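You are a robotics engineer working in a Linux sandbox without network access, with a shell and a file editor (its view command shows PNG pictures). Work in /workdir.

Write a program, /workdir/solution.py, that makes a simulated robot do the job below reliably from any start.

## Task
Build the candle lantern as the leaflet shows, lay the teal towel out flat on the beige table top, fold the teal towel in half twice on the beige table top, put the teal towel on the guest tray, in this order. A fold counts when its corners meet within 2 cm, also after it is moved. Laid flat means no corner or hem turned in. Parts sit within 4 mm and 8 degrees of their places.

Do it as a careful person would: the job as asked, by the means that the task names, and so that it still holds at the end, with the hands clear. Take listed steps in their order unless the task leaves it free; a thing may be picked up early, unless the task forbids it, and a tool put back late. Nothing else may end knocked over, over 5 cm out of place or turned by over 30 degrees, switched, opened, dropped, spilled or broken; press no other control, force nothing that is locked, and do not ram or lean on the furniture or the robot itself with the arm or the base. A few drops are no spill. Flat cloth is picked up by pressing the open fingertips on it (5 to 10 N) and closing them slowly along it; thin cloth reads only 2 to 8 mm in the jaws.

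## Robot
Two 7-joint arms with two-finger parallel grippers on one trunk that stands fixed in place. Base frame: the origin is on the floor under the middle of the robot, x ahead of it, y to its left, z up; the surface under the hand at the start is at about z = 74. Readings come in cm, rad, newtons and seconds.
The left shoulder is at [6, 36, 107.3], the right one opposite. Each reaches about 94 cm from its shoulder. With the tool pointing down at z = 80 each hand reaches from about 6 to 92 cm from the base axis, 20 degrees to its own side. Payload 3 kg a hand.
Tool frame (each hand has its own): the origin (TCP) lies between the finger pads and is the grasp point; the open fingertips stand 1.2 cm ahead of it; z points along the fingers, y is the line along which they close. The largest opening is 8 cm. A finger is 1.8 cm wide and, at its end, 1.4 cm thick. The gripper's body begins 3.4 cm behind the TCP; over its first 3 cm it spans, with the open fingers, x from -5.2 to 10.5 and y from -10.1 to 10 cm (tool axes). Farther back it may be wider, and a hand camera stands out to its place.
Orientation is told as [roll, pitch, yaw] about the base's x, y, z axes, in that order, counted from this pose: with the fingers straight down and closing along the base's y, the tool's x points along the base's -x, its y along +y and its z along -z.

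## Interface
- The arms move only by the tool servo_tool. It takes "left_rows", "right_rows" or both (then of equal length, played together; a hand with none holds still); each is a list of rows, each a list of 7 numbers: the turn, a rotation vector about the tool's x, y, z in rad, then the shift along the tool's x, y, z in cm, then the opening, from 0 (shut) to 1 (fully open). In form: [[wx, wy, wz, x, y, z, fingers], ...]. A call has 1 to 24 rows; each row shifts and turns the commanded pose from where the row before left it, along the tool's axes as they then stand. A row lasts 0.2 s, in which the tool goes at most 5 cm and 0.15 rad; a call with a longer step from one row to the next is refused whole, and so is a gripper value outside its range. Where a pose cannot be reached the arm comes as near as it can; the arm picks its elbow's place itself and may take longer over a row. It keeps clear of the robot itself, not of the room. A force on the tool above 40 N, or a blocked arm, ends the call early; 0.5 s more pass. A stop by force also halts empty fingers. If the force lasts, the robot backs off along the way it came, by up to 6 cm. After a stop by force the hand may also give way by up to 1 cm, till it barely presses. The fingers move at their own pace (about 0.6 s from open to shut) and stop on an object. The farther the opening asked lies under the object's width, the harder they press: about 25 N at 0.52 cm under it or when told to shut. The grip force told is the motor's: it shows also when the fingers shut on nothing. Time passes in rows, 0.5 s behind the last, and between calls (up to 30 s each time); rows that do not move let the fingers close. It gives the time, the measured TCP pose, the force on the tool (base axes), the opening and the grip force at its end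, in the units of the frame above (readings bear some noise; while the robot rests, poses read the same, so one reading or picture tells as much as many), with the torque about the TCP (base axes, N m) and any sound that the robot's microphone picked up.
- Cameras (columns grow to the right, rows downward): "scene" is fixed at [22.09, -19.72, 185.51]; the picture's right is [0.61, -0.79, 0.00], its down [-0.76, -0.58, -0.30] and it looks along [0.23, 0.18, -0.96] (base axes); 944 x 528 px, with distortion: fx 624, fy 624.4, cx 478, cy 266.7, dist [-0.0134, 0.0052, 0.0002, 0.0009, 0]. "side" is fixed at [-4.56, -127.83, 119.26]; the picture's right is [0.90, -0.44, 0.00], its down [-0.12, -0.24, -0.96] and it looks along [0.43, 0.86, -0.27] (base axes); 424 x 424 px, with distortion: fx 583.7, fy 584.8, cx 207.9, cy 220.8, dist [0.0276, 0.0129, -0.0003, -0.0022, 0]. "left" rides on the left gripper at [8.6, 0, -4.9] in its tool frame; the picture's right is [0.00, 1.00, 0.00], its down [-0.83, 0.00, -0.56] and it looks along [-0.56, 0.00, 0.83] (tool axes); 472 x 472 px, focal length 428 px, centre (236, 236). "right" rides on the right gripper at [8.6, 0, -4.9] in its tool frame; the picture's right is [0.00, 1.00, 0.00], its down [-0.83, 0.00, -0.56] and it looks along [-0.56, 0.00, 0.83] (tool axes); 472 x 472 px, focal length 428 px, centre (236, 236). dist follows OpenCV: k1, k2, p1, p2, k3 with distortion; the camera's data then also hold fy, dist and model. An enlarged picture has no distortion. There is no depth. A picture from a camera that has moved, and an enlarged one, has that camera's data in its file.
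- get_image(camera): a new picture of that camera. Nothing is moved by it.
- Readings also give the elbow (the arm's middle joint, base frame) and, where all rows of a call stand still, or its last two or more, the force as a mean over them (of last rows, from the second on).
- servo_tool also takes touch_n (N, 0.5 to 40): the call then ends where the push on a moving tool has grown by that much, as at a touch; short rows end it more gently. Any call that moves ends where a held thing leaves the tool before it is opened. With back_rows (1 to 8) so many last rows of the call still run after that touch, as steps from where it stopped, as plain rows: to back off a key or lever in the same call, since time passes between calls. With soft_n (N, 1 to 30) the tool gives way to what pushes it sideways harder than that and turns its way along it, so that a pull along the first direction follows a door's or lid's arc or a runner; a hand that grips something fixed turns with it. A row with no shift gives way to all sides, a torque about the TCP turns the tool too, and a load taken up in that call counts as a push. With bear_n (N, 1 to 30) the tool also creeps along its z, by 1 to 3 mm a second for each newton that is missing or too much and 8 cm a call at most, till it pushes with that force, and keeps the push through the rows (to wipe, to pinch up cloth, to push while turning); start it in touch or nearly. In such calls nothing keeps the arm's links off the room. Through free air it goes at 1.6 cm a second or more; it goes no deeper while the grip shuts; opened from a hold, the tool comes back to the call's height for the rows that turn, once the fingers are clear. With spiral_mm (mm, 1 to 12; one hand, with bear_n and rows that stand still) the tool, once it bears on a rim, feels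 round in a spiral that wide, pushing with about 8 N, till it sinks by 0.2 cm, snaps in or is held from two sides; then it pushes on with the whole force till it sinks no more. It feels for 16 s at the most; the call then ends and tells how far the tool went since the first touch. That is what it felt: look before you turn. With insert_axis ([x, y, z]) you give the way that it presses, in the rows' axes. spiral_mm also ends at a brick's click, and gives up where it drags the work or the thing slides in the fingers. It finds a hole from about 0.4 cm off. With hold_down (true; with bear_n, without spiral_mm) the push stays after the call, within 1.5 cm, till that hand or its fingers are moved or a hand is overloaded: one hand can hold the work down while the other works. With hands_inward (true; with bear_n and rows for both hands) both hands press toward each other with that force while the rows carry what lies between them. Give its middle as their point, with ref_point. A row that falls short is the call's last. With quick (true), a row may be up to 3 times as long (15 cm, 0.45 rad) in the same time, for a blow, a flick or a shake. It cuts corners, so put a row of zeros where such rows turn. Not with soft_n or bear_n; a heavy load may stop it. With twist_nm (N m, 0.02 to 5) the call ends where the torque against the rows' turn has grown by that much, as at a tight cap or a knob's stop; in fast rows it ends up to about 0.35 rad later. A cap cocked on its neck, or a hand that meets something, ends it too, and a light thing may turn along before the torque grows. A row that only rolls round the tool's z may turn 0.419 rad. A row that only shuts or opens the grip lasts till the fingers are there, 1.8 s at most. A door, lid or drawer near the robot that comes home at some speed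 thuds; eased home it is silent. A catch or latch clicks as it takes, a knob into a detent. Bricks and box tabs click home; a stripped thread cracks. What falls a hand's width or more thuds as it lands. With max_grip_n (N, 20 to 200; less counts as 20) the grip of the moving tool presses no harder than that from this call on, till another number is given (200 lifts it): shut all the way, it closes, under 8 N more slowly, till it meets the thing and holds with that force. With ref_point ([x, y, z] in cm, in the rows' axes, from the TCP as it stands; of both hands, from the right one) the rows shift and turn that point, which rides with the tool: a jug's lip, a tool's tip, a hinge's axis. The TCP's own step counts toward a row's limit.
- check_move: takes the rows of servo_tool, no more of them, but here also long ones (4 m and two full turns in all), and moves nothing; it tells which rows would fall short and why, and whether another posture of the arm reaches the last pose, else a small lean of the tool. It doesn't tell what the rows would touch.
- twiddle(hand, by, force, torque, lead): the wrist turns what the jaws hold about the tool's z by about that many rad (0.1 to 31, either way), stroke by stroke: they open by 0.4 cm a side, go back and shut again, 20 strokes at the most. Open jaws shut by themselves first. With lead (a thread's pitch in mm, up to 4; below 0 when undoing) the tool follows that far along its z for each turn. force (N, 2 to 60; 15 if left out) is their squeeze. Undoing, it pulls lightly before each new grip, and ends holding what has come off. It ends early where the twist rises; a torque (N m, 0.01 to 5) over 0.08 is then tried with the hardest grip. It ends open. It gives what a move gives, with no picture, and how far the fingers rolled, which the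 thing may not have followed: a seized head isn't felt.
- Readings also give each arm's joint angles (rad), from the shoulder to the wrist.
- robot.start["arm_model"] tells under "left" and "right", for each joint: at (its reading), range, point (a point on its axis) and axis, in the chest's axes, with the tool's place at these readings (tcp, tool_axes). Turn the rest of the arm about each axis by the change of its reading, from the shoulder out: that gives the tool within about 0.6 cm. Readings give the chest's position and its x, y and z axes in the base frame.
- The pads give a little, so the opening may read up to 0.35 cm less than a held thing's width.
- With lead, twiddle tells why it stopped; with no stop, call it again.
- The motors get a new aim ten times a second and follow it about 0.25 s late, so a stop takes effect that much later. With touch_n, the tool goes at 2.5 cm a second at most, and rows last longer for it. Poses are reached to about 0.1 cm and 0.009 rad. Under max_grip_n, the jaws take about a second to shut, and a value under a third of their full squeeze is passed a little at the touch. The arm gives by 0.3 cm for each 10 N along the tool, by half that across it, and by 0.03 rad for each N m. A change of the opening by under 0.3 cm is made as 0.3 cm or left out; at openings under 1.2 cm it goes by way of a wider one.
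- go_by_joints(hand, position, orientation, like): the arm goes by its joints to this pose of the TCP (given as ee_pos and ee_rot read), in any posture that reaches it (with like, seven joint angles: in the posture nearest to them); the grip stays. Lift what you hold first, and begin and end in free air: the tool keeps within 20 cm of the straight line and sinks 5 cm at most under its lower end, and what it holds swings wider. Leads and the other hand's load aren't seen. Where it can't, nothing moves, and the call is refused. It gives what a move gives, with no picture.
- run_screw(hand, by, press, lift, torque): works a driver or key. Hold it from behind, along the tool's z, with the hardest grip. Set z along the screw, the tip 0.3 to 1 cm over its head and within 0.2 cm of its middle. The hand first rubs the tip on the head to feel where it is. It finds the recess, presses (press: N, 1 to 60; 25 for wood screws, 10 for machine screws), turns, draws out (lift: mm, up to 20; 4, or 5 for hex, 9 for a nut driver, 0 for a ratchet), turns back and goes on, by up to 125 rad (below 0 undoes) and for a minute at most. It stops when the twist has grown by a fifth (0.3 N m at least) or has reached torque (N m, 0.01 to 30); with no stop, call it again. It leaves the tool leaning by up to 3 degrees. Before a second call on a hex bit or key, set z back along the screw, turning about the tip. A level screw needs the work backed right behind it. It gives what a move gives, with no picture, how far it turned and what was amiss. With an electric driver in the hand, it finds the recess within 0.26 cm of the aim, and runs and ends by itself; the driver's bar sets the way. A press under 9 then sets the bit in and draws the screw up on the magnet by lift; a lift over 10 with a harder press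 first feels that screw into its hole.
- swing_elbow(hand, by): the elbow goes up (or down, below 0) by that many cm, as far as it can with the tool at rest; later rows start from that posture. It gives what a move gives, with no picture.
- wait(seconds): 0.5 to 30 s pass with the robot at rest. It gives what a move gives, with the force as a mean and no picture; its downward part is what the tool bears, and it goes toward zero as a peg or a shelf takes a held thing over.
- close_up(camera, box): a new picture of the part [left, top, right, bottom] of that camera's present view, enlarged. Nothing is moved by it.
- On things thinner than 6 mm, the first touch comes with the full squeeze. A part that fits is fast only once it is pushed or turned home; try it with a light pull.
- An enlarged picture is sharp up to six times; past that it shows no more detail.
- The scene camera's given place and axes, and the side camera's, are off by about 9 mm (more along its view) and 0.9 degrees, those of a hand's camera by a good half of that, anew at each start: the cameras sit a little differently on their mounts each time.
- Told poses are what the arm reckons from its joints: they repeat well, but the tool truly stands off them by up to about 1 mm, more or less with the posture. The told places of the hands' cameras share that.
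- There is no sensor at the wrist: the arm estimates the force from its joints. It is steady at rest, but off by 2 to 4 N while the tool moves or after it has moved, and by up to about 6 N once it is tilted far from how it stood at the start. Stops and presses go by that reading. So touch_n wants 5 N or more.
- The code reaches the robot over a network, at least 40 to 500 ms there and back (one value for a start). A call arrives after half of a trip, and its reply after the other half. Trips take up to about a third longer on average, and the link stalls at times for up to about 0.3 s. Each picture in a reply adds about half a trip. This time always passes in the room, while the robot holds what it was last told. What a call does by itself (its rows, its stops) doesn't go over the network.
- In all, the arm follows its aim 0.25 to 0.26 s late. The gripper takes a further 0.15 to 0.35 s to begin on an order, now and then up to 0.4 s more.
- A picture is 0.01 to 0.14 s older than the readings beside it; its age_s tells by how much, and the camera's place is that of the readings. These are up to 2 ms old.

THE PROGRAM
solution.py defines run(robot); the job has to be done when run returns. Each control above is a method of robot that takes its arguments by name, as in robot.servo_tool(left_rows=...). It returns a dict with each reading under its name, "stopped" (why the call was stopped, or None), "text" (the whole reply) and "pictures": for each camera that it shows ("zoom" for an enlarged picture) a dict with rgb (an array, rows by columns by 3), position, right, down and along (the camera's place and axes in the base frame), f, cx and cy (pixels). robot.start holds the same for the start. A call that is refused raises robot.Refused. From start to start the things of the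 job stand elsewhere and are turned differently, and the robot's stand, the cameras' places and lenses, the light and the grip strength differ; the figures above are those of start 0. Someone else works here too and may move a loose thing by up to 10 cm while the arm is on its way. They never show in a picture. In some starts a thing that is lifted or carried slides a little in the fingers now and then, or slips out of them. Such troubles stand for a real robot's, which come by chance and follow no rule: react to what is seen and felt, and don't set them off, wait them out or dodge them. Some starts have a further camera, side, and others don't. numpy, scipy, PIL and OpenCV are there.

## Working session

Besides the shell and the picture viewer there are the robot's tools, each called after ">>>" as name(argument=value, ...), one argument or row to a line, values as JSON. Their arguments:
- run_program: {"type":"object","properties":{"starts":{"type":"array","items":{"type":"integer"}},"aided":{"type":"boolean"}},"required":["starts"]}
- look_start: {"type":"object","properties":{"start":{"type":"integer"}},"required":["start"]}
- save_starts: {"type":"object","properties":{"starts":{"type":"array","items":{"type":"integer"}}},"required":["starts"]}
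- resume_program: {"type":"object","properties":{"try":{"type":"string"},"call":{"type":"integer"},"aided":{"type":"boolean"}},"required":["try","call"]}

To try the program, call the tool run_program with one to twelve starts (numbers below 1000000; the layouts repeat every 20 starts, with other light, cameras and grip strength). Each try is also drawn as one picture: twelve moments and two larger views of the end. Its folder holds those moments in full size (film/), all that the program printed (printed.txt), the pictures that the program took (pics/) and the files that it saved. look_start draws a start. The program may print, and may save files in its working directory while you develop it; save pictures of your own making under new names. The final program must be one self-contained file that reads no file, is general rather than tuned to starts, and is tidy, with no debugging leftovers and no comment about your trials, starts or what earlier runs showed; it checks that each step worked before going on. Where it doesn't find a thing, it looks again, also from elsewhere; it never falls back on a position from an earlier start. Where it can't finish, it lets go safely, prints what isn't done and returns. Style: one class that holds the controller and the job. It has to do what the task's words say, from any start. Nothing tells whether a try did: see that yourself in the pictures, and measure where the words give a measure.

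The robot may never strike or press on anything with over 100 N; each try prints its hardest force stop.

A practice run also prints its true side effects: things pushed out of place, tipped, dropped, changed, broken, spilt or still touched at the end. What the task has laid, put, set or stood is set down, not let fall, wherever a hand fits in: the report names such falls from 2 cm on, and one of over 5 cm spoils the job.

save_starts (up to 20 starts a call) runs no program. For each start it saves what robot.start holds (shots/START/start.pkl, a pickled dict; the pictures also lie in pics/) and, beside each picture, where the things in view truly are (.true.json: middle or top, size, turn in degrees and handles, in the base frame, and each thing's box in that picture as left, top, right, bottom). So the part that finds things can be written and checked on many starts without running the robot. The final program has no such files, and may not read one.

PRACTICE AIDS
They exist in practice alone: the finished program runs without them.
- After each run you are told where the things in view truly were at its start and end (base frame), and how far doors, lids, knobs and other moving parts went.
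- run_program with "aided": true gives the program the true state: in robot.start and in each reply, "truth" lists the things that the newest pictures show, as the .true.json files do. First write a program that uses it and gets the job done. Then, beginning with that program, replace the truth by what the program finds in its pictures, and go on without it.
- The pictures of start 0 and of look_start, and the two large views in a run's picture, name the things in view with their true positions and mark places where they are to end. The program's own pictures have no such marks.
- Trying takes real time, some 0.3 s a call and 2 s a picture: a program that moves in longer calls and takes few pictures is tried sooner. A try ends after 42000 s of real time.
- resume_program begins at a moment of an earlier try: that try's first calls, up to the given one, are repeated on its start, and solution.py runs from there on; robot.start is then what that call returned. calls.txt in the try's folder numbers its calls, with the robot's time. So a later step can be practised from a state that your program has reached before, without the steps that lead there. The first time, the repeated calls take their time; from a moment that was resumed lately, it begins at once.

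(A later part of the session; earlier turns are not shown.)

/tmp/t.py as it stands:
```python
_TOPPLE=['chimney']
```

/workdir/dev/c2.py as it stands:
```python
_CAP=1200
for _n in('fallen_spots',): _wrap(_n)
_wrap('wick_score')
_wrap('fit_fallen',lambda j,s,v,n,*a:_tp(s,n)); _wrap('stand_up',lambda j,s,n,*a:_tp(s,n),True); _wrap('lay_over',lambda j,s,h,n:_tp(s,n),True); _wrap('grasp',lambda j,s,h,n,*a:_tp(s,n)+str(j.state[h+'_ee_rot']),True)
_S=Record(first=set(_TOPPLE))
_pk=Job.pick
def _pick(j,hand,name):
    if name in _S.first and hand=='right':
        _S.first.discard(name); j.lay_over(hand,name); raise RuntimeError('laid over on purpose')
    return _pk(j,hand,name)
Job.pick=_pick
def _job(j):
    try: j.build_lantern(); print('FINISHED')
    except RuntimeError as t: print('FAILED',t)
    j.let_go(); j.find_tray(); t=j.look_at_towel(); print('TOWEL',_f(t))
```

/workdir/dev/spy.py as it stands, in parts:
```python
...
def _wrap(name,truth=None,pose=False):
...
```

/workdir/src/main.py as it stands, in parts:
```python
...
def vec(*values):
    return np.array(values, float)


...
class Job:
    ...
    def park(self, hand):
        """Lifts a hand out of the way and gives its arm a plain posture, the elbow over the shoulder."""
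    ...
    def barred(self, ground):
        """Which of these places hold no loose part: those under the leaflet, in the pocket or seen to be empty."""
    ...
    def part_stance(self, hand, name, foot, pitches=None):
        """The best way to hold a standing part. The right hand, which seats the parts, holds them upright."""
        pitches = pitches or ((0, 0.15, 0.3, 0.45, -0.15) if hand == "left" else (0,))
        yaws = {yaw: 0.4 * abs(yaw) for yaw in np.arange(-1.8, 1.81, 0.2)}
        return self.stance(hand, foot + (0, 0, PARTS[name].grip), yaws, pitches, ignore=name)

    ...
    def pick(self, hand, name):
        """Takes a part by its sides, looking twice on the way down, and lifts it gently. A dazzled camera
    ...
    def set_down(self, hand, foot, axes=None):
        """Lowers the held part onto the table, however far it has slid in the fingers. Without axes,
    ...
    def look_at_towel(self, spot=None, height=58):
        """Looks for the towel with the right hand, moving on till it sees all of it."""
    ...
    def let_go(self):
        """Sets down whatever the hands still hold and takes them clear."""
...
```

```bash
cd /workdir && sed -n 1200,1500p src/main.py
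```

```text
            self.release(HANDS, 6.0, vec(1, 0))
            self.rise(HANDS, 8)

    def lies_flat(self, towel):
        """Whether the outline is that of the whole towel, with four square corners, all on the table."""
        return (all(self.square_tips(towel)) and towel.area > 0.962 * TOWEL.length * TOWEL.width
                and abs(towel.box.axis[1]) > 0.85 and towel.points[:, 0].min() > self.near - 0.6)

    def flatten(self):
        """Spreads the towel till it lies flat; returns its outline."""
        lifts = setbacks = 0
        while self.state["t"] < PATIENCE and setbacks < 12:
            try:
                towel = self.look_at_towel()
                if self.lies_flat(towel):
                    print(f"The towel lies flat, {towel.box.length:.1f} by {towel.box.width:.1f} cm.")
                    return towel
                edge = self.long_edge(towel) if lifts < 6 and setbacks < 2 else None
                lifts = lifts + 1 if edge else 0
                if edge:
                    self.spread_by_edge(edge)
                else:
                    self.spread_by_diagonal(towel, setbacks)
                setbacks = 0
            except RuntimeError as trouble:
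                print(f"Setback: {trouble}")
                setbacks += 1
                self.let_go()
        raise RuntimeError("the towel could not be laid flat")

    # ------------------------------------------------------------------ folding the towel

    @staticmethod
    def leftward(towel):
        """The axis of the towel's rectangle that points most to the left."""
        axis = max((towel.box.axis, across(towel.box.axis)), key=lambda axis: abs(axis[1]))
        return axis * np.sign(axis[1])

    @staticmethod
    def crossing(towel, axis, along):
        """The two ends of a cut across the towel, so far along an axis from its middle; the right one first."""
        lengthwise, crosswise = ((towel.points - towel.box.middle) @ np.c_[axis, across(axis)]).T
        cut = crosswise[np.abs(lengthwise - along) < 1]
        if not len(cut):
            raise RuntimeError("the towel's outline has a gap")
        return towel.box.middle + along * axis + np.outer(np.percentile(cut, (0.5, 99.5)), across(axis))

    def check_fold(self, towel, length, width):
        if not (-2 < towel.box.length - length < 3.5 and -1.5 < towel.box.width - width < 3
                and towel.area > 0.85 * towel.box.length * towel.box.width):
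            raise RuntimeError(f"the folded towel measures {towel.box.length:.1f} by {towel.box.width:.1f} cm")

    def folding_place(self):
        """Where the middle of the first fold is to lie: in reach, beside the tray and clear of the leaflet.
        Near a wall the left hand must end the second fold well off its shoulder, or its elbow swings out."""
        foot, back = self.leaflet.foot, self.leaflet.back

        def cost(place):
            x, y = place
            sides = np.clip(y + vec(-2, 24) - foot[1], -LEAFLET.width / 2, LEAFLET.width / 2)
            far = np.min(foot[0] - sides * back[1] / back[0]) - x - TOWEL.width / 2
            spare = x - TOWEL.width / 2 - self.near
            awkward = (self.strain("left", above((x + 12, y), 3), attitude(0, 0.05, 0.1))
                       + (self.wall < 59) * max(0, 39 - math.dist((x - 9, y + 18), (6, 36))))
            return (3 * max(0, 7.5 - far, -0.3 - spare, 40.5 - x) + 0.3 * max(0, 3.5 - spare) + awkward
                    + 0.1 * abs(x - 51) + 0.05 * abs(y + 9.5))

        return min(lattice(np.arange(39, 66, 0.5), self.tray.middle[1] + np.arange(24.5, 45, 0.5)), key=cost)

    def first_fold(self, towel):
        """Lifts the towel by its short midline, so that it hangs double, and lays it down to the right.

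        The ends meet the table early and are drawn along it, so that no corner rolls under. The upper
        layer gains on the lower one as both bend; the wrists lean along the way to keep that bend small.
        """
        outward, reach, twist = -across(self.leftward(towel)), TOWEL.width / 2 - 3.2, -0.035
        x, y = self.folding_place()
        spots = {hand: self.crossing(towel, outward, SIDE[hand] * reach).mean(0) - (0, 0.15) for hand in HANDS}
        lean = max((0.05, 0.15, 0.25), key=lambda pitch: pitch - sum(
            self.strain("left", above(xy, 2), attitude(0, pitch, 0.2)) for xy in (spots["left"], (x + reach, y))))
        roll = max((0.1, 0.2, 0.33), key=lambda roll: roll - self.strain(
            "left", above((x + reach, y + 2), 4.6), attitude(0, lean, roll)))
        pitches, rolls = {"left": lean, "right": lean - 0.35}, {"left": -roll, "right": -0.38}
        grips = {hand: (spots[hand], attitude(heading(outward) + twist, pitches[hand])) for hand in HANDS}

        def paths(points):
            return {hand: [(above((x + SIDE[hand] * reach, y + back), height),
                            tilted(attitude(twist, pitches[hand]), vec(0, 1), np.clip(rolls[hand], -most, most)))
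                           for back, height, most in points] for hand in HANDS}

        self.travel({hand: (above(xy, 18) + (0, 6 * SIDE[hand], 0), axes, 6.0) for hand, (xy, axes) in grips.items()})
        if self.pinch(grips, 6.0, start=2.0):
            raise RuntimeError("the towel's midline could not be pinched")
        self.move(paths([(towel.box.middle[1] - y, 12, 0), (towel.box.middle[1] - y + 2, 25, 0.5), (30, 22.9, 1.2)]), 3)
        self.note(self.robot.wait(seconds=1.5))
        self.check_hold(HANDS)
        self.move(paths([(26, 21.7, 1.2), (15, 20.2, 1.2), (10, 13.3, 1.0), (5, 7.5, 0.7),
                         (2, 4.6, 0.35), (0, 3, 0.2)]), 4.8)
        self.release(HANDS)
        self.rise(HANDS, 8)
        half = self.look_at_towel(vec(x + 2, y + 10), 50)
        self.check_fold(half, TOWEL.width, TOWEL.length / 2)
        if max(math.dist(*self.crossing(half, self.leftward(half), 8)), half.box.length - 1.4) > TOWEL.width + 0.85:
            raise RuntimeError("the first fold is askew")
        return half

    def second_fold(self, half):
        """Takes both layers at the far edge and turns them over, kept taut, onto the near edge; returns
        where the folded towel lies."""
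        axis, margin = self.leftward(half), 4.6
        edge = np.array([self.crossing(half, axis, along)[0] for along in np.linspace(-5, 8, 6)])
        axis = unit(vec(np.polyfit(edge[:, 1], edge[:, 0], 1)[0], 1))
        outward, grips, paths = -across(axis), {}, {}
        arc = [((1 + math.cos(angle)) / 2, 1.2 + 9.2 * math.sin(angle)) for angle in np.linspace(0.4, 2.8, 8)]
        arc.append((0, 2.8))
        for hand in HANDS:
            inset, short = (4.0, 5.0) if hand == "left" else (3.2, 5.55)
            along = (half.box.middle - edge.mean(0)) @ axis + SIDE[hand] * (half.box.width / 2 - inset)
            spot = edge.mean(0) + along * axis
            axes = attitude(heading(outward) - SIDE[hand] * math.pi / 2, -0.25)
            grips[hand] = spot - margin * outward, axes
            first = spot - (margin + 0.5) * outward
            last = spot - (TOWEL.width - short) * outward + 0.2 * axis
            paths[hand] = [on_tips(above(last + (first - last) * share, height), axes) for share, height in arc]
        self.travel({hand: (above(xy, 16), axes, margin + 0.8) for hand, (xy, axes) in grips.items()})
        self.pinch(grips, margin + 0.8, 2, 2.8, outward, lift=(*(-0.9 * outward), 2))
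        self.check_hold(HANDS, 0.45)
        self.move(paths, 2.8)
        self.check_hold(HANDS, 0.3)
        self.turn_out(-outward, 3.2)
        middle = half.box.middle - TOWEL.width / 4 * outward
        self.square_up(middle, outward, 0)
        return middle

    def tug(self, corners, ways, floor):
        """Scoops up the top layer at its corner and draws it out toward the other corners. Where the
        layer below comes along, the hem is only put back."""
        axes = attitude(heading(ways[0]) + math.pi / 2, -0.2)
        pull = np.clip((-0.7, 1.1) - corners.lag, (-2.9, -2.1), (-0.8, 1.2)) @ ways
        spots = [corners.top + (2.6, inset) @ ways for inset in (2.6, 3.2, 3.8, 4.4)]
        spot = next((spot for spot in spots if self.room(above(spot + pull, floor + 3.4), axes) > 0), spots[-1])
        self.travel({"right": (above(spot - 2 * ways[0], 14), axes, 3.1)})
        if not self.pinch({"right": (spot, axes)}, 3.1, 1, floor + 4.5, -ways[0], (0, 0, 2.6), floor + 0.8):
            start = self.at("right")
            if self.gap("right") > 0.48:
                pull = -ways[0]
            self.move({"right": [(start + (*(0.6 * pull), 0),), (above(start[:2] + pull, floor + 3.7),)]}, 0.9)
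        self.release(["right"], 3.9, ways[0])
        self.rise(["right"], 6, 2)

    def smooth(self, corners, ways, floor):
        """Presses down the top corner, which pinching leaves bent up, with the outer fingertip on its very
        tip; unless the lantern stands too near for that."""
        outward, opening = -unit(ways.sum(0)), 3.1
        axes = tilted(attitude(heading(outward) - math.pi / 2, -0.2), outward, 0.15)

        def pose(height):
            return on_tips(above(corners.top - 0.7 * outward, floor + height) - opening / 2 * axes[:, 1], axes, opening)

        if self.room(*pose(2.6)[:2]) > 0:
            self.travel({"right": pose(12)})
            self.move({"right": [pose(4.6)]}, 3)
            self.move({"right": [pose(0.8)]}, 0.5, touch_n=10)
            self.rise(["right"], 7, 2)

    def look_at_corners(self, tip, ways, floor):
        view = self.look_down("right", above(tip + ways.sum(0), floor + 2), 19)
        return self.find_corners(view, above(tip, floor + 2), ways)

    def square_up(self, spot, foldward, floor):
        """Makes the four corners of the twice-folded towel meet, the better the fewer tugs it takes.
        The last fold lies toward foldward; floor is the height of what the towel lies on.

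        The top layer goes round the others at that fold, and so falls short of them.
        """
        packet = self.look_at_towel(spot, 42)
        self.check_fold(packet, TOWEL.length / 2, TOWEL.width / 2)
        inward = across(packet.box.axis) * np.sign(across(packet.box.axis) @ foldward)
        ways = np.array([inward, -across(inward)])
        if math.dist(*self.crossing(packet, ways[1], 8)) > TOWEL.width / 2 + 0.95:
            raise RuntimeError("the second fold is askew")
        tip = packet.box.middle - vec(packet.box.width, packet.box.length) / 2 @ ways
        corners = self.look_at_corners(tip, ways, floor)
        for aim in np.linspace(1.55, 1.8, 7):
            if not aim < corners.spread < 4.8:
                break
            self.tug(corners, ways, floor)
            corners = self.look_at_corners(corners.outer, ways, floor)
        if corners.spread < 2.3:
            self.smooth(corners, ways, floor)
            corners = self.look_at_corners(corners.outer, ways, floor)
        spread = max(corners.spread, corners.step + 0.2)
        if spread > 1.95:
            raise RuntimeError(f"the towel's corners lie {spread:.1f} cm apart")
        print(f"The folded towel's corners meet within {spread:.1f} cm.")

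    def check_overhang(self, packet, way):
        """Upper layers that overhang the lower ones hide them, but widen the free end, which lies that way."""
        axis = packet.box.axis * np.sign(packet.box.axis @ way)
        if math.dist(*self.crossing(packet, axis, 9)) > TOWEL.width / 2 + 1.55:
            raise RuntimeError("the folded towel's upper layers overhang the lower ones")

    def put_on_tray(self, place):
        """Takes the folded towel by its last fold and draws it, fold first, over the rim into the tray."""
        self.find_tray()
        packet = self.look_at_towel(place, 42)
        axis, side = self.leftward(packet), across(self.tray.axis)
        self.check_overhang(packet, axis)
        outward, yaw = -across(axis), heading(axis)
        spot = self.crossing(packet, axis, 0)[0] - 5.5 * outward
        self.travel({"right": (above(spot, 16), attitude(yaw), 6.3)})
        self.pinch({"right": (spot, attitude(yaw))}, 6.3, 4, 4.0, outward)
        self.check_hold(["right"], 0.7)
        start, square = self.at("right")[:2], heading(self.tray.axis)
        bay = self.tray.middle + TRAY.bay * self.tray.axis
        turn = [(start + (4, -3), 5, yaw - 0.4, 0.1), (start + (5, -9), 5, yaw - 1, 0.2),
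                (start + (4, -15), 5.5, square, 0.25)]
        over_rim = ((21, 6, 0.3), (17, 8.5, 0.5), (3, 8.5, 0.5), (-1.5, 7.5, 0.5), (-2.4, 5, 0))
        enter = [(bay - 0.5 * self.tray.axis + back * side, height, square + 0.05 * (back < 20), lean)
                 for back, height, lean in over_rim]
        self.move({"right": [(above(xy, height), tilted(attitude(yaw), across(vec(math.cos(yaw), math.sin(yaw))), lean))
                             for xy, height, yaw, lean in turn + enter]}, 1.8)
        self.check_hold(["right"], 0.5)
        self.move({"right": [(above(self.at("right"), 3.4),)]}, 0.5, touch_n=6)
        self.release(["right"], 6.5, side)
        self.rise(["right"], 8, 2)
        self.square_up(bay, -side, TRAY.floor)
        packet = self.look_at_towel(bay, 42)
        self.check_overhang(packet, self.tray.axis)
        if np.any(np.abs((packet.points - bay) @ np.c_[self.tray.axis, side]).max(0) > vec(*TRAY.bay_size) / 2 + 1.5):
            raise RuntimeError("the towel does not lie within the tray")

    def serve_towel(self):
        for _ in range(8):
            towel = self.flatten()
            try:
                self.put_on_tray(self.second_fold(self.first_fold(towel)))
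                return
            except RuntimeError as trouble:
                print(f"Setback: {trouble}")
                self.let_go()
        raise RuntimeError("the towel could not be folded and laid on the tray")

    # ------------------------------------------------------------------ the job

    def lay_down(self, hand):
        """Lays whatever a hand holds on a free part of the table."""
        if self.held[hand] in PARTS:
            self.set_down(hand, self.free_spot([hand]))
            return
        x, y = max(self.near + 14, 46), self.bench.middle
        self.travel({hand: (above((x, y - 6 * SIDE[hand]), 26), attitude())})
        self.move({hand: [(above((x, y + 12 * SIDE[hand]), 9),)]}, 3)
        self.move({hand: [(above(self.at(hand), 4),)]}, 0.5, touch_n=8)
        self.release([hand])

    def let_go(self):
        """Sets down whatever the hands still hold and takes them clear."""
        for hand in HANDS:
            name = self.held[hand]
            if name in PARTS:
                self.fingers([hand], [0])
                self.last_seen[name] = self.at(hand)
            if self.gap(hand) < (2 * PARTS[name].radii[0] - 0.6 if name in PARTS else 0.1):
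                self.held[hand] = None
        if all(self.held.values()):
            self.held["left"] = None
        for hand in sorted(HANDS, key=lambda hand: bool(self.held[hand])):
            for _ in range(3):
                try:
                    if self.held[hand]:
                        self.lay_down(hand)
                    if self.gap(hand) < OPEN - 2:
                        self.fingers([hand], [min(OPEN, self.gap(hand) + 3)])
                    self.park(hand)
                    break
                except (RuntimeError, self.robot.Refused) as trouble:
                    print(f"Setback: {trouble}")

    def run(self):
        steps = [("the lantern", self.build_lantern), ("the towel", self.serve_towel)]
        while steps:
            try:
                steps[0][1]()
                steps.pop(0)
            except Exception as trouble:
                print(f"Not done: {' and '.join(name for name, _ in steps)} ({trouble}).")
                self.let_go()
                return
        self.park("right")
        print("Done: the lantern is built and the folded towel lies on the tray.")


def run(robot):
    Job(robot).run()
```

```bash
cd /workdir && cp src/main.py src/main_v15.py && cp src/main.py solution.py && timeout 500 python3 tools/mock.py 2 2>&1 | tail -8
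cat > dev/c3.py <<'EOF'
_sv=Job.survey
def _survey(j):
    _sv(j)
    j.clutter = j.look_at_towel().points[::20]
    k=int(abs(j.tray.middle[0]*100))%4
    print('CASE',k)
    if k==3:
        _S.first.add('candle'); _S.first.add('chimney'); return
    low=('cup','candle','cup')[k]
    if 'chimney' not in j.places or low not in j.places: return
    f=j.places[low]
    cands=[f+6.6*vec(math.cos(a),math.sin(a),0) for a in np.arange(0,6.28,0.4)]
    def ok(c):
        return (min([math.dist(c,p) for n,p in j.places.items() if n not in('chimney',low)]+[99])>8 and c[0]>j.near+6 and np.linalg.norm(j.clutter-c[:2],axis=1).min()>4.5
           and j.part_stance('left','chimney',c).fault<0.1 and not j.barred(c[None,:2]+(5,0))[0])
    cands=[c for c in cands if ok(c)]
    if not cands: print('no cand'); return
    def rm(c):
        old=j.places['chimney']; j.places['chimney']=c
        r=j.part_stance('left',low,f).room; j.places['chimney']=old; return r
    c=min(cands,key=rm); print('ROOM',rm(c))
    try:
        j.park('right'); j.pick('left','chimney'); j.set_down('left',c)
    except RuntimeError as t:
        print('setup failed',t); j.let_go()
Job.survey=_survey
_wrap('make_room',lambda j,s,h,n:str(j.places),True)
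EOF
echo "_TOPPLE=[]" > /tmp/t.py; sh tools/build.sh /tmp/t.py dev/c2.py dev/c3.py; python3 -c "import ast;ast.parse(open('solution.py').read())"; cat dev/spy.py | head -70; cat tools/lant.py
```

```text
The cup stands in its seat.
The candle stands in its seat.
The chimney stands in its seat.
The towel lies flat, 44.6 by 29.6 cm.
The folded towel's corners meet within 0.9 cm.
The folded towel's corners meet within 0.9 cm.
Done: the lantern is built and the folded towel lies on the tray.


# ---------------- development logging ----------------
import sys as _sys, pickle as _pickle, traceback as _tb, time as _time
_CAP=620
def _f(x,n=2):
    if isinstance(x,(float,np.floating)): return f'{x:.{n}f}'
    if isinstance(x,np.ndarray): return '['+' '.join(_f(float(v),n) for v in x.ravel())+']' if x.size<=8 else '#'
    if isinstance(x,Record):
        if hasattr(x,'picture'): return f'v{x.n}'
        if hasattr(x,'area'): return f'towel(area {x.area:.0f} {x.box.length:.1f}x{x.box.width:.1f} at {_f(x.box.middle,1)} ax {_f(x.box.axis)} {"" if x.whole else "CUT "}tips '+' '.join(f'{_f(t.point,0)}{t.angle:.0f}' for t in x.tips[:7])+')'
        return '('+' '.join(f'{k}={_f(v,n)}' for k,v in vars(x).items() if k not in('axes','grips','tips','view'))+')'
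    if isinstance(x,dict): return '{'+' '.join(f'{str(k)[:3]}:{_f(v,n)}' for k,v in x.items())+'}'
    if isinstance(x,(list,tuple)): return '('+' '.join(_f(v,n) for v in x[:8])+')'
    return str(x)
class _Spy:
    def __init__(s,r):
        s.r=r; s.start=r.start; s.Refused=r.Refused; s.truth={}; s.n=0; s.calls=0; s.take(r.start); s.stack=[]; s.job=None; s.arm=open('arm.txt','w')
    def take(s,x):
        for t in x.get('truth') or []: s.truth[t['name']+('_top' if 'top' in t else '')]=t
    def __getattr__(s,name):
        def call(**k):
            if s.job.state['t']>_CAP: raise TimeoutError('cap')
            s.calls+=1; x=getattr(s.r,name)(**k); s.take(x)
            if 'left_elbow' in x: print(s.calls,x['t'],s.stack[-1:],*[x[h+q] for h in HANDS for q in('_ee_pos','_elbow','_wrist_force','_finger_gap')],x['left_joint angles'],file=s.arm,flush=True)
            if name=='get_image':
                s.n+=1; p=dict(x['pictures'][k['camera']]); tag=s.stack[-2] if len(s.stack)>1 else 'x'
                _pickle.dump((p,x.get('truth'),{**{a:b for a,b in s.job.state.items() if a not in('pictures','truth','arm_model')},'hand':k['camera'],'mount':dict(s.job.mount),'wood':dict(s.job.wood)}),open(f'p{s.n:03d}_{tag}_{k["camera"][0]}.pkl','wb'))
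            elif x.get('stopped') and 'as was asked' not in x['stopped']: print(f'   !! #{s.calls} {x["stopped"][:110]}')
            return x
        return call
def _tw(spy):
    t=spy.truth.get('teal towel',{}); K=np.array(t.get('own_corners') or [])
    if not len(K): return ''
    return ' '.join(_f(k-[0,0,74],1) for k in K)+f" open {t.get('lies_open')}"
def _wrap(name,truth=None,pose=False):
    fn=getattr(Job,name)
    def w(self,*a,**k):
        spy=self.robot; spy.stack.append(name); out='?'
        try:
            r=fn(self,*a,**k); out=_f(r); 
            if name=='look': r.n=spy.n
            return r
        except RuntimeError as e: out='RAISED '+str(e)[:60]; raise
        finally:
            spy.stack.pop()
            if name!='look':
                st=self.state; ex=truth(self,spy,*a) if truth else ''
                if pose: ex+=' | '+' '.join(f"{h[0].upper()}{_f(np.array(st[h+'_ee_pos']),1)} g{st[h+'_finger_gap']} f{_f(np.array(st[h+'_wrist_force']),0)}" for h in HANDS if self.at(h)[2]<110 or self.held[h])
                print(f"{st['t']:.0f}s #{spy.calls} {' '*len(spy.stack)}{name} {' '.join(_f(x,1) for x in a if isinstance(x,(str,float)) or hasattr(x,'picture'))} -> {out} {ex}",flush=True)
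    setattr(Job,name,w)
_N={'cup':'brass candle cup','candle':'votive candle','chimney':'amber glass chimney'}
def _tp(spy,n):
    t=spy.truth.get(_N.get(n,n)); return f"T{t['centre']} tilt {t.get('tilt')} yaw {t.get('yaw')}" if t else ''
_fl=Job.look
def _look(self,hand):
    spy=self.robot; spy.stack.append('look'); v=_fl(self,hand); spy.stack.pop(); v.n=spy.n; return v
Job.look=_look
_wrap('find_tray',lambda j,s:_f(j.tray)+_tp(s,'guest tray'))
_wrap('find_edges',lambda j,s,v:f"near {j.near:.1f} wall {j.wall:.1f} T{s.truth.get('beige table top_top',{}).get('top')}")
_wrap('find_leaflet',lambda j,s,*v:_f(j.leaflet)+_tp(s,'leaflet'))
_wrap('find_parts',lambda j,s,n,v:' '.join(_tp(s,k).split(' tilt')[0] for k in n))
_wrap('calibrate',lambda j,s,h,*a:_f(j.mount[h],3))
_wrap('foot_offset'); _wrap('sight_ring'); _wrap('search'); _wrap('free_spot'); _wrap('part_views'); _wrap('survey')
_wrap('pick',lambda j,s,h,n:_tp(s,n),True); _wrap('set_down',None,True); _wrap('insert',lambda j,s,n,b:_tp(s,n)+_tp(s,'guest tray'),True)
_wrap('look_at_towel',lambda j,s,*a:f'v{s.n} T '+_tw(s)); _wrap('pinch',lambda j,s,*a:_tw(s),True); _wrap('take_tip'); _wrap('stretch',None,True); _wrap('spread',lambda j,s,*a:_tw(s),True); _wrap('turn_out',lambda j,s,*a:_tw(s),True); _wrap('release',lambda j,s,*a:_tw(s),True); _wrap('raise_elbow',lambda j,s:str(j.state['left_elbow']))
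for _n in('trail','long_edge','lies_flat','spread_by_diagonal','spread_by_edge','first_fold','second_fold','put_on_tray','let_go','seated'): _wrap(_n)
_fg=Job.fingers
def _fingers(self,hands,op,**o):
    p=self.at('right').copy(); r=_fg(self,hands,op,**o)
import sys,glob,re
for d in sorted(glob.glob(f'/workdir/runs/{sys.argv[1]}_start*')):
    L=open(d+'/log.txt').read().split('\n')
    ev=[re.sub(r'stopped in row \d+ ','',l.strip())[:95] for l in L if re.search(r'^Setback|FINISHED|FAILED|SHORT|ELBOW|Error|SPIRAL|stand_up|-> False',l)]
    ev=[re.sub(r' T\[.*','',e) for e in ev]
    print(d[-3:],' | '.join(ev))
```

>>> run_program(
  starts=[810,811,812,813,814,815,816,817,818,819],
  aided=true,
)

```text
start 810: the program ran to its end; ended at 358 s after 186 calls; force stops 0; side effects: none; picture: runs/066_start810/film.png
truly, at the start (base frame, cm): brass candle cup middle [50.5, 28.9, 75.1], turned -127.0 degrees; votive candle middle [41.0, 12.2, 76.7], turned 88.0 degrees; amber glass chimney middle [61.8, 31.3, 78.2], turned 113.0 degrees; teal towel middle [63.0, -11.5, 76.0], its own corners [[57.1, -7.6, 74.3], [67.6, 0.5, 74.9], [69.2, -24.4, 74.3], [50.4, -13.1, 75.1]], 28% lying open; beige table top top [68.4, -14.0, 74.0], turned -90.0 degrees; guest tray top [51.9, -48.5, 74.6], turned -90.0 degrees; guest tray middle [55.4, -48.5, 75.1], turned -90.0 degrees; leaflet middle [84.4, -2.3, 87.3], turned -86.0 degrees
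truly, at the end (base frame, cm): brass candle cup middle [68.9, -48.3, 75.7], turned -133.0 degrees; votive candle middle [68.9, -48.3, 77.7], turned 99.0 degrees; amber glass chimney middle [69.0, -48.3, 79.2], turned -5.0 degrees; teal towel middle [63.0, -11.5, 76.0], its own corners [[57.1, -7.6, 74.3], [67.6, 0.5, 74.9], [69.2, -24.4, 74.3], [50.4, -13.1, 75.1]], 28% lying open; beige table top top [68.4, -14.0, 74.0], turned -90.0 degrees; guest tray top [51.9, -48.5, 74.6], turned -90.0 degrees

start 811: the program ran to its end; ended at 458 s after 323 calls; force stops 0; side effects: none; picture: runs/066_start811/film.png
truly, at the start (base frame, cm): brass candle cup middle [45.2, 34.3, 75.1], turned 75.0 degrees; votive candle middle [57.8, 26.4, 76.7], turned -149.0 degrees; amber glass chimney middle [74.9, 35.7, 78.2], turned -176.0 degrees; teal towel middle [54.7, 2.2, 76.1], its own corners [[48.8, 5.8, 74.3], [58.1, 14.7, 74.6], [61.9, -9.7, 74.3], [43.1, 1.2, 74.8]], 28% lying open; beige table top top [68.4, 1.0, 74.0], turned -90.0 degrees; guest tray top [51.9, -33.5, 74.6], turned -90.0 degrees; guest tray middle [55.4, -33.5, 75.1], turned -90.0 degrees; leaflet middle [87.9, 5.2, 87.3], turned -85.0 degrees
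truly, at the end (base frame, cm): brass candle cup middle [69.0, -33.4, 75.7], turned 75.0 degrees; votive candle middle [49.1, 20.7, 76.7], turned -149.0 degrees; amber glass chimney middle [52.3, 26.8, 78.2], turned -168.0 degrees; teal towel middle [54.7, 2.2, 76.1], its own corners [[48.8, 5.8, 74.3], [58.1, 14.7, 74.6], [61.9, -9.7, 74.3], [43.1, 1.2, 74.8]], 28% lying open; beige table top top [68.4, 1.0, 74.0], turned -90.0 degrees; guest tray top [51.9, -33.5, 74.6], turned -90.0 degrees

start 812: the program ran to its end; ended at 444 s after 216 calls; force stops 0; side effects: none; picture: runs/066_start812/film.png
truly, at the start (base frame, cm): brass candle cup middle [50.3, 28.3, 75.1], turned -128.0 degrees; votive candle middle [53.5, 47.0, 76.7], turned 121.0 degrees; amber glass chimney middle [62.3, 39.9, 78.2], turned 136.0 degrees; teal towel middle [60.5, -1.6, 76.0], its own corners [[54.4, 1.8, 74.3], [64.3, 10.9, 74.8], [69.2, -14.7, 74.3], [48.2, -5.3, 74.6]], 30% lying open; beige table top top [68.4, -4.0, 74.0], turned -90.0 degrees; guest tray top [51.9, -38.5, 74.6], turned -90.0 degrees; guest tray middle [55.4, -38.5, 75.1], turned -90.0 degrees
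truly, at the end (base frame, cm): brass candle cup middle [69.0, -38.5, 75.7], turned -128.0 degrees; votive candle middle [68.9, -38.5, 77.7], turned 162.0 degrees; amber glass chimney middle [68.9, -38.4, 79.2], turned 142.0 degrees; teal towel middle [60.5, -1.6, 76.0], its own corners [[54.4, 1.8, 74.3], [64.3, 10.9, 74.8], [69.2, -14.7, 74.3], [48.2, -5.3, 74.6]], 30% lying open; beige table top top [68.4, -4.0, 74.0], turned -90.0 degrees; guest tray top [51.9, -38.5, 74.6], turned -90.0 degrees

start 813: the program ran to its end; ended at 289 s after 155 calls; force stops 0; side effects: none; picture: runs/066_start813/film.png
truly, at the start (base frame, cm): brass candle cup middle [51.8, 30.7, 75.1], turned 145.0 degrees; votive candle middle [63.9, 39.0, 76.7], turned -90.0 degrees; amber glass chimney middle [66.3, 54.0, 78.2], turned -74.0 degrees; teal towel middle [73.6, -1.9, 76.1], its own corners [[69.1, 3.1, 74.3], [79.7, 10.4, 75.8], [79.8, -11.1, 74.3], [61.0, -4.3, 77.3]], 29% lying open; beige table top top [78.4, 1.0, 74.0], turned -90.0 degrees; guest tray top [61.9, -33.5, 74.6], turned -90.0 degrees; guest tray middle [65.4, -33.5, 75.1], turned -90.0 degrees; leaflet middle [90.8, 5.3, 87.3], turned -89.0 degrees
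truly, at the end (base frame, cm): brass candle cup middle [79.0, -33.6, 75.7], turned 144.0 degrees; votive candle middle [79.0, -33.7, 77.7], turned -91.0 degrees; amber glass chimney middle [79.0, -33.6, 79.2], turned -75.0 degrees; teal towel middle [73.6, -1.9, 76.1], its own corners [[69.1, 3.1, 74.3], [79.7, 10.4, 75.8], [79.8, -11.1, 74.3], [61.0, -4.3, 77.3]], 29% lying open; beige table top top [78.4, 1.0, 74.0], turned -90.0 degrees; guest tray top [61.9, -33.5, 74.6], turned -90.0 degrees

start 814: the program ran to its end; ended at 339 s after 189 calls; force stops 0; side effects: none; picture: runs/066_start814/film.png
truly, at the start (base frame, cm): brass candle cup middle [54.3, 28.6, 75.1], turned -85.0 degrees; votive candle middle [71.6, 33.5, 76.7], turned 105.0 degrees; amber glass chimney middle [69.9, 23.5, 78.2], turned -22.0 degrees; teal towel middle [70.1, -18.7, 76.0], its own corners [[66.2, -13.2, 74.3], [80.2, -9.8, 75.0], [71.9, -34.6, 74.3], [56.8, -17.1, 77.0]], 30% lying open; beige table top top [78.4, -14.0, 74.0], turned -90.0 degrees; guest tray top [61.9, -48.5, 74.6], turned -90.0 degrees; guest tray middle [65.4, -48.5, 75.1], turned -90.0 degrees; leaflet middle [96.0, -10.1, 87.3], turned -90.0 degrees
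truly, at the end (base frame, cm): brass candle cup middle [79.0, -48.6, 75.7], turned -85.0 degrees; votive candle middle [79.0, -48.7, 77.7], turned 95.0 degrees; amber glass chimney middle [79.0, -48.6, 79.2], turned 1.0 degrees; teal towel middle [70.1, -18.7, 76.0], its own corners [[66.2, -13.2, 74.3], [80.2, -9.8, 75.0], [71.9, -34.6, 74.3], [56.8, -17.1, 77.0]], 30% lying open; beige table top top [78.4, -14.0, 74.0], turned -90.0 degrees; guest tray top [61.9, -48.5, 74.6], turned -90.0 degrees

start 815: the program ran to its end; ended at 291 s after 166 calls; force stops 0; side effects: none; picture: runs/066_start815/film.png
truly, at the start (base frame, cm): brass candle cup middle [52.6, 32.7, 75.1], turned 36.0 degrees; votive candle middle [59.1, 41.0, 76.7], turned 94.0 degrees; amber glass chimney middle [72.5, 33.5, 78.2], turned -124.0 degrees; teal towel middle [56.8, -3.9, 75.9], its own corners [[50.5, -0.8, 74.3], [60.2, 9.0, 75.1], [65.2, -15.9, 74.3], [43.7, -15.6, 74.3]], 33% lying open; beige table top top [73.4, 1.0, 74.0], turned -90.0 degrees; guest tray top [56.9, -33.5, 74.6], turned -90.0 degrees; guest tray middle [60.4, -33.5, 75.1], turned -90.0 degrees
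truly, at the end (base frame, cm): brass candle cup middle [74.0, -33.4, 75.7], turned 50.0 degrees; votive candle middle [74.1, -33.3, 77.7], turned 108.0 degrees; amber glass chimney middle [74.0, -33.4, 79.2], turned -124.0 degrees; teal towel middle [56.8, -3.9, 75.9], its own corners [[50.5, -0.8, 74.3], [60.2, 9.0, 75.1], [65.2, -15.9, 74.3], [43.7, -15.6, 74.3]], 33% lying open; beige table top top [73.4, 1.0, 74.0], turned -90.0 degrees; guest tray top [56.9, -33.3, 74.6], turned -90.0 degrees

start 816: the program ran to its end; ended at 273 s after 158 calls; force stops 0; side effects: none; picture: runs/066_start816/film.png
truly, at the start (base frame, cm): brass candle cup middle [41.3, 46.2, 75.1], turned 93.0 degrees; votive candle middle [58.3, 35.6, 76.7], turned -162.0 degrees; amber glass chimney middle [39.0, 28.6, 78.2], turned -161.0 degrees; teal towel middle [64.4, -5.8, 76.1], its own corners [[58.0, -3.8, 74.3], [65.6, 7.1, 75.2], [75.4, -17.2, 74.3], [53.6, -10.0, 75.3]], 28% lying open; beige table top top [68.4, -4.0, 74.0], turned -90.0 degrees; guest tray top [51.9, -38.5, 74.6], turned -90.0 degrees; guest tray middle [55.4, -38.5, 75.1], turned -90.0 degrees; leaflet middle [87.6, 14.5, 87.3], turned -84.0 degrees
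truly, at the end (base frame, cm): brass candle cup middle [69.0, -38.5, 75.7], turned 93.0 degrees; votive candle middle [69.1, -38.5, 77.7], turned -163.0 degrees; amber glass chimney middle [69.1, -38.5, 79.2], turned -163.0 degrees; teal towel middle [64.4, -5.8, 76.1], its own corners [[58.0, -3.8, 74.3], [65.6, 7.1, 75.2], [75.4, -17.2, 74.3], [53.6, -10.0, 75.3]], 28% lying open; beige table top top [68.4, -4.0, 74.0], turned -90.0 degrees; guest tray top [51.9, -38.5, 74.6], turned -90.0 degrees

start 817: the program ran to its end; ended at 295 s after 157 calls; force stops 0; side effects: none; picture: runs/066_start817/film.png
truly, at the start (base frame, cm): brass candle cup middle [71.8, 50.3, 75.1], turned -157.0 degrees; votive candle middle [49.8, 44.0, 76.7], turned 103.0 degrees; amber glass chimney middle [73.6, 34.1, 78.2], turned 46.0 degrees; teal towel middle [58.8, 0.0, 75.9], its own corners [[55.2, 6.3, 74.3], [69.2, 8.4, 75.6], [58.8, -14.1, 74.3], [43.2, -1.9, 74.3]], 31% lying open; beige table top top [68.4, 1.0, 74.0], turned -90.0 degrees; guest tray top [51.9, -33.5, 74.6], turned -90.0 degrees; guest tray middle [55.4, -33.5, 75.1], turned -90.0 degrees
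truly, at the end (base frame, cm): brass candle cup middle [68.9, -33.5, 75.7], turned -158.0 degrees; votive candle middle [69.0, -33.6, 77.7], turned 102.0 degrees; amber glass chimney middle [68.9, -33.5, 79.2], turned 80.0 degrees; teal towel middle [58.8, 0.0, 75.9], its own corners [[55.2, 6.3, 74.3], [69.2, 8.4, 75.6], [58.8, -14.1, 74.3], [43.2, -1.9, 74.3]], 31% lying open; beige table top top [68.4, 1.0, 74.0], turned -90.0 degrees; guest tray top [51.9, -33.5, 74.6], turned -90.0 degrees

start 818: the program ran to its end; ended at 273 s after 165 calls; force stops 1, the hardest at 40 N; side effects: none; picture: runs/066_start818/film.png
truly, at the start (base frame, cm): brass candle cup middle [45.7, 14.0, 75.1], turned 26.0 degrees; votive candle middle [77.5, 14.0, 76.7], turned 110.0 degrees; amber glass chimney middle [68.1, 30.9, 78.2], turned -30.0 degrees; teal towel middle [64.9, -14.2, 76.1], its own corners [[61.0, -8.5, 74.3], [74.8, -5.3, 75.4], [67.1, -28.9, 74.3], [53.9, -10.4, 75.0]], 28% lying open; beige table top top [73.4, -14.0, 74.0], turned -90.0 degrees; guest tray top [56.9, -48.5, 74.6], turned -90.0 degrees; guest tray middle [60.4, -48.5, 75.1], turned -90.0 degrees; leaflet middle [93.0, -2.0, 87.3], turned -86.0 degrees
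truly, at the end (base frame, cm): brass candle cup middle [74.0, -48.6, 75.7], turned 26.0 degrees; votive candle middle [74.0, -48.7, 77.7], turned 33.0 degrees; amber glass chimney middle [74.0, -48.7, 79.2], turned -30.0 degrees; teal towel middle [64.9, -14.2, 76.1], its own corners [[61.0, -8.5, 74.3], [74.8, -5.3, 75.4], [67.1, -28.9, 74.3], [53.9, -10.4, 75.0]], 28% lying open; beige table top top [73.4, -14.0, 74.0], turned -90.0 degrees; guest tray top [56.9, -48.5, 74.6], turned -90.0 degrees

start 819: the program ran to its end; ended at 424 s after 219 calls; force stops 0; side effects: none; picture: runs/066_start819/film.png
truly, at the start (base frame, cm): brass candle cup middle [56.5, 21.8, 75.1], turned -158.0 degrees; votive candle middle [41.8, 36.7, 76.7], turned 57.0 degrees; amber glass chimney middle [40.6, 22.6, 78.2], turned -159.0 degrees; teal towel middle [54.9, -3.3, 76.2], its own corners [[48.2, -1.8, 74.3], [55.8, 9.7, 75.1], [65.3, -12.2, 74.3], [44.4, -7.7, 75.3]], 27% lying open; beige table top top [63.4, -9.0, 74.0], turned -90.0 degrees; guest tray top [46.9, -43.5, 74.6], turned -90.0 degrees; leaflet middle [77.7, -0.1, 87.3], turned -102.0 degrees; guest tray middle [50.4, -43.5, 75.1], turned -90.0 degrees
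truly, at the end (base frame, cm): brass candle cup middle [63.9, -43.5, 75.7], turned 50.0 degrees; votive candle middle [63.9, -43.5, 77.7], turned -79.0 degrees; amber glass chimney middle [63.8, -43.5, 79.2], turned -65.0 degrees; teal towel middle [55.0, -3.3, 76.2], its own corners [[48.2, -1.8, 74.3], [55.8, 9.7, 75.1], [65.3, -12.2, 74.3], [44.4, -7.7, 75.3]], 27% lying open; beige table top top [63.4, -9.0, 74.0], turned -90.0 degrees; guest tray top [46.8, -43.5, 74.6], turned -90.0 degrees
```

```bash
cd /workdir && python3 tools/lant.py 066; for s in 811; do grep -vE "^\s*$" runs/066_start$s/log.txt | cut -c1-260 | sed -n '12,90p'; done
```

```text
810 Setback: (right hand): the held thing left the tool; the commanded pose is now the measured one | Setback: laid over on purpose | 310s #160  stand_up chimney -> True | SPIRAL from [68.84 -48.18 83.37] by [0.08 -0.15 -1.79] | FINISHED
811 Setback: the chimney is no longer where it was | Setback: the candle is no longer where it was | Setback: the candle is no longer where it was | Setback: the candle is no longer where it was | 211s #139  stand_up candle -> False | 213s #141  stand_up candle -> False | 217s #143  stand_up candle -> False | 233s #157  stand_up candle -> False | 235s #159  stand_up candle -> False | 237s #161  stand_up candle -> False | 262s #183  stand_up candle -> False | SHORT right ['stand_up'] [84.8 -16.5 90.6] [82.6 -18.2 92.7] [0.234, 1.272, 0.274, 0.401, -0.52 | 269s #186  stand_up candle -> False | SHORT right ['stand_up'] [92.2 -16.1 90.6] [82.7 -18.1 92.7] [0.232, 1.262, 0.272, 0.422, -0.52 | 270s #188  stand_up candle -> False | Setback: the candle was not found | Setback: the candle is no longer where it was | Setback: the candle is no longer where it was | 322s #232  stand_up candle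 -> False | 325s #234  stand_up candle -> False | 330s #236  stand_up candle -> False | 346s #250  stand_up candle -> False | 348s #252  stand_up candle -> False | 350s #254  stand_up candle -> False | SHORT right ['stand_up'] [84.8 -16.5 90.6] [81.2 -19.4 95.1] [0.264, 1.18, 0.093, 0.489, -0.347 | 376s #275  stand_up candle -> False | 382s #278  stand_up candle -> False | SHORT right ['stand_up'] [92.2 -16.1 90.6] [82.7 -22.3 98.2] [0.164, 1.171, 0.269, 0.442, -0.45 | 388s #281  stand_up candle -> False | Setback: the candle was not found | SHORT right ['pick'] [49.0 20.8 82.2] [49.0 21.0 83.5] [0.571, 0.845, 0.436, 1.518, -0.421, 0.8 | Setback: the fingers met something on the way down to the candle | FAILED the candle could not be put in its place
812 Setback: laid over on purpose | 248s #123  stand_up candle -> True | Setback: laid over on purpose | 402s #192  stand_up chimney -> True | FINISHED
813 FINISHED
814 Setback: the candle is no longer where it was | FINISHED
815 Setback: the cup is no longer where it was | SPIRAL from [74.04 -33.35 77.77] by [-0.03 0.00 -0.86] | SPIRAL from [74.06 -33.22 83.34] by [0.13 -0.26 -1.74] | FINISHED
816 SPIRAL from [68.79 -38.58 83.41] by [0.15 0.05 -1.78] | FINISHED
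817 FINISHED
818 SPIRAL from [73.99 -48.59 77.29] by [0.09 0.03 -0.43] | Setback: the candle is no longer where it was | FINISHED
819 Setback: laid over on purpose | 239s #127  stand_up candle -> True | Setback: laid over on purpose | 385s #197  stand_up chimney -> True | FINISHED
CASE 0
ROOM -1.2302485837683277
60s #40  make_room left chimney -> None {'cup': array([45.7, 34. , 74. ]), 'candle': array([58.3, 26.2, 74. ]), 'chimney': array([76. , 35.2, 74. ])} | 
64s #44  sight_ring left -> ([75.08 35.78 82.40] v20) 
71s #48  grasp left chimney -> None T[74.9, 35.7, 78.3] tilt 0 yaw -176.0[0.002, 0.0, -0.199] | L[75.1 35.7 80.6] g5.02 f[-0 0 2]
73s #49 pick left chimney -> 0 T[74.8, 35.7, 86.3] tilt 0 yaw -176.0 | L[75.0 35.7 88.7] g5.02 f[-0 0 -1]
85s #54 set_down left -> None  | L[52.0 32.1 92.6] g7.99 f[0 -0 0]
91s #57 look_at_towel  -> towel(area 363 23.9x23.3 at [53.9 0.6] ax [-0.32 0.95] tips [67 -4]92 [62 -9]110 [43 1]115 [62 14]115 [54 13]127 [58 15]128 [64 5]129) v22 T [48.8 5.8 0.3] [58.1 14.7 0.6] [61.9 -9.7 0.3] [43.1 1.2 0.8] open 0.28
95s #58    make_room left chimney -> None {'cup': array([45.7, 34. , 74. ]), 'candle': array([58.3, 26.2, 74. ]), 'chimney': array([52.03712389, 32.15585771, 74.        ])} | 
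97s #60    sight_ring left -> ([52.00 32.11 82.40] v23) 
99s #62   pick left chimney -> RAISED the chimney is no longer where it was T[52.2, 26.5, 78.2] tilt 0 yaw -165.0 | L[52.0 32.1 85.4] g7.99 f[-1 0 1]
99s #62  make_room left cup -> RAISED the chimney is no longer where it was {'cup': array([45.7, 34. , 74. ]), 'candle': array([58.3, 26.2, 74. ])} | L[52.0 32.1 85.4] g7.99 f[-1 0 1]
99s #62 pick left cup -> RAISED the chimney is no longer where it was T[45.2, 34.3, 75.1] tilt 0 yaw 75.0 | L[52.0 32.1 85.4] g7.99 f[-1 0 1]
Setback: the chimney is no longer where it was
101s #63 let_go  -> None 
103s #65 find_tray  -> v25 (middle=[55.10 -33.50] length=34.40 width=22.00 axis=[1.00 -0.00])T[55.4, -33.5, 75.1] tilt 0 yaw -90.0
106s #66  make_room left cup -> None {'cup': array([45.7, 34. , 74. ]), 'candle': array([58.3, 26.2, 74. ])} | 
108s #68  sight_ring left -> ([45.29 34.34 76.20] v26) 
114s #72  grasp left cup -> None T[45.2, 34.3, 75.1] tilt 0 yaw 75.0[0.002, -0.002, 0.002] | L[45.3 34.3 76.3] g5.59 f[1 0 5]
116s #73 pick left cup -> 0 T[45.1, 34.3, 83.1] tilt 0 yaw 75.0 | L[45.3 34.3 84.2] g5.59 f[-2 -1 -1]
116s #73 free_spot  -> [47.20 18.50 74.00] 
129s #78 set_down left -> None  | L[47.2 18.4 88.2] g7.99 f[-0 1 2]
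132s #79  make_room right cup -> None {'candle': array([58.3, 26.2, 74. ]), 'cup': array([47.2, 18.5, 74. ])} | 
136s #81  sight_ring right -> ([47.10 18.57 76.20] v28) 
143s #85  grasp right cup -> None T[47.1, 18.6, 75.1] tilt 0 yaw 75.0[0.002, 0.0, 0.0] | R[47.1 18.6 76.3] g5.59 f[-1 0 1]
143s #86  foot_offset v30 cup -> -0.28 
146s #87 pick right cup -> -0.24 T[47.0, 18.6, 83.1] tilt 0 yaw 75.0 | R[47.0 18.6 84.2] g5.59 f[-0 1 -0]
150s #90  sight_ring right -> ([68.93 -33.42 75.55] v31) 
150s #90  foot_offset v31 cup -> -0.29 
159s #96   sight_ring right -> ([68.99 -33.33 76.80] v32) 
159s #96  seated cup -> True 
159s #96 insert cup -0.2 -> None T[69.0, -33.4, 75.7] tilt 0 yaw 75.0T[55.4, -33.5, 75.1] tilt 0 yaw -90.0 | R[71.5 -33.4 89.8] g7.99 f[-1 0 1]
The cup stands in its seat.
161s #97  make_room left candle -> None {'candle': array([58.3, 26.2, 74. ])} | 
164s #99  sight_ring left -> ([57.92 26.50 79.20] v33) 
165s #101 pick left candle -> RAISED the candle is no longer where it was T[57.8, 26.4, 76.7] tilt 0 yaw -149.0 | L[57.9 26.5 82.2] g7.99 f[0 -1 1]
Setback: the candle is no longer where it was
168s #102 let_go  -> None 
170s #104 find_tray  -> v35 (middle=[55.20 -33.50] length=34.60 width=22.00 axis=[1.00 0.00])T[55.4, -33.5, 75.1] tilt 0 yaw -90.0
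178s #111  find_parts  -> {can:[57.40 26.80 74.00]} T[57.8, 26.4, 76.7]
178s #111 search candle -> None 
178s #111  make_room left candle -> None {'candle': array([57.4, 26.8, 74. ])} | 
180s #113  sight_ring left -> ([57.91 26.49 79.20] v39) 
182s #115 pick left candle -> RAISED the candle is no longer where it was T[57.8, 26.4, 76.7] tilt 0 yaw -149.0 | L[57.9 26.5 82.1] g7.99 f[-0 -1 2]
Setback: the candle is no longer where it was
186s #116 let_go  -> None 
187s #118 find_tray  -> v41 (middle=[55.10 -33.50] length=34.40 width=22.00 axis=[1.00 -0.00])T[55.4, -33.5, 75.1] tilt 0 yaw -90.0
194s #125  find_parts  -> {can:[52.30 26.50 74.00]} T[57.8, 26.4, 76.7]
194s #125 search candle -> None 
194s #125  make_room left candle -> None {'candle': array([52.3, 26.5, 74. ])} | 
197s #127  sight_ring left -> (None v45) 
197s #127 pick left candle -> RAISED the candle is no longer where it was T[57.8, 26.4, 76.7] tilt 0 yaw -149.0 | L[54.7 26.5 92.3] g7.99 f[1 0 0]
Setback: the candle is no longer where it was
199s #128 let_go  -> None 
201s #130 find_tray  -> v46 (middle=[55.20 -33.50] length=34.60 width=22.00 axis=[1.00 -0.00])T[55.4, -33.5, 75.1] tilt 0 yaw -90.0
208s #137  find_parts  -> {} T[57.8, 26.4, 76.7]
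208s #137  fallen_spots candle -> ([76.00 20.40] [58.20 25.20] [76.40 12.60]) 
211s #139   fit_fallen v50 candle -> None T[57.8, 26.4, 76.7] tilt 0 yaw -149.0
211s #139  stand_up candle -> False T[57.8, 26.4, 76.7] tilt 0 yaw -149.0 | L[76.1 20.5 90.6] g7.99 f[0 1 2]
213s #141   fit_fallen v51 candle -> None T[57.8, 26.4, 76.7] tilt 0 yaw -149.0
213s #141  stand_up candle -> False T[57.8, 26.4, 76.7] tilt 0 yaw -149.0 | L[62.4 25.2 89.0] g7.99 f[-1 1 3]
217s #143   fit_fallen v52 candle -> None T[57.8, 26.4, 76.7] tilt 0 yaw -149.0
217s #143  stand_up candle -> False T[57.8, 26.4, 76.7] tilt 0 yaw -149.0 | L[76.4 12.5 90.8] g7.99 f[2 -0 3]
230s #155  find_parts  -> {} T[57.8, 26.4, 76.7]
230s #155  fallen_spots candle -> ([58.20 25.20] [76.00 20.40] [76.20 14.40]) 
233s #157   fit_fallen v59 candle -> None T[57.8, 26.4, 76.7] tilt 0 yaw -149.0
233s #157  stand_up candle -> False T[57.8, 26.4, 76.7] tilt 0 yaw -149.0 | L[62.3 25.2 89.0] g7.99 f[2 1 3]
235s #159   fit_fallen v60 candle -> None T[57.8, 26.4, 76.7] tilt 0 yaw -149.0
235s #159  stand_up candle -> False T[57.8, 26.4, 76.7] tilt 0 yaw -149.0 | L[76.0 20.4 90.6] g7.99 f[1 0 2]
237s #161   fit_fallen v61 candle -> None T[57.8, 26.4, 76.7] tilt 0 yaw -149.0
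237s #161  stand_up candle -> False T[57.8, 26.4, 76.7] tilt 0 yaw -149.0 | L[76.3 14.3 90.7] g7.99 f[-0 2 1]
258s #180  find_parts  -> {} T[57.8, 26.4, 76.7]
258s #180  fallen_spots candle -> ([58.60 27.40] [84.80 -16.60] [92.20 -16.20]) 
262s #183   fit_fallen v71 candle -> None T[57.8, 26.4, 76.7] tilt 0 yaw -149.0
262s #183  stand_up candle -> False T[57.8, 26.4, 76.7] tilt 0 yaw -149.0 | L[62.9 27.4 89.1] g7.99 f[0 1 4]
   SHORT right ['stand_up'] [84.8 -16.5 90.6] [82.6 -18.2 92.7] [0.234, 1.272, 0.274, 0.401, -0.522, 1.587, -1.122]
269s #186   fit_fallen v72 candle -> None T[57.8, 26.4, 76.7] tilt 0 yaw -149.0
269s #186  stand_up candle -> False T[57.8, 26.4, 76.7] tilt 0 yaw -149.0 | R[82.6 -18.2 92.7] g7.99 f[1 0 2]
   SHORT right ['stand_up'] [92.2 -16.1 90.6] [82.7 -18.1 92.7] [0.232, 1.262, 0.272, 0.422, -0.522, 1.576, -1.124]
```

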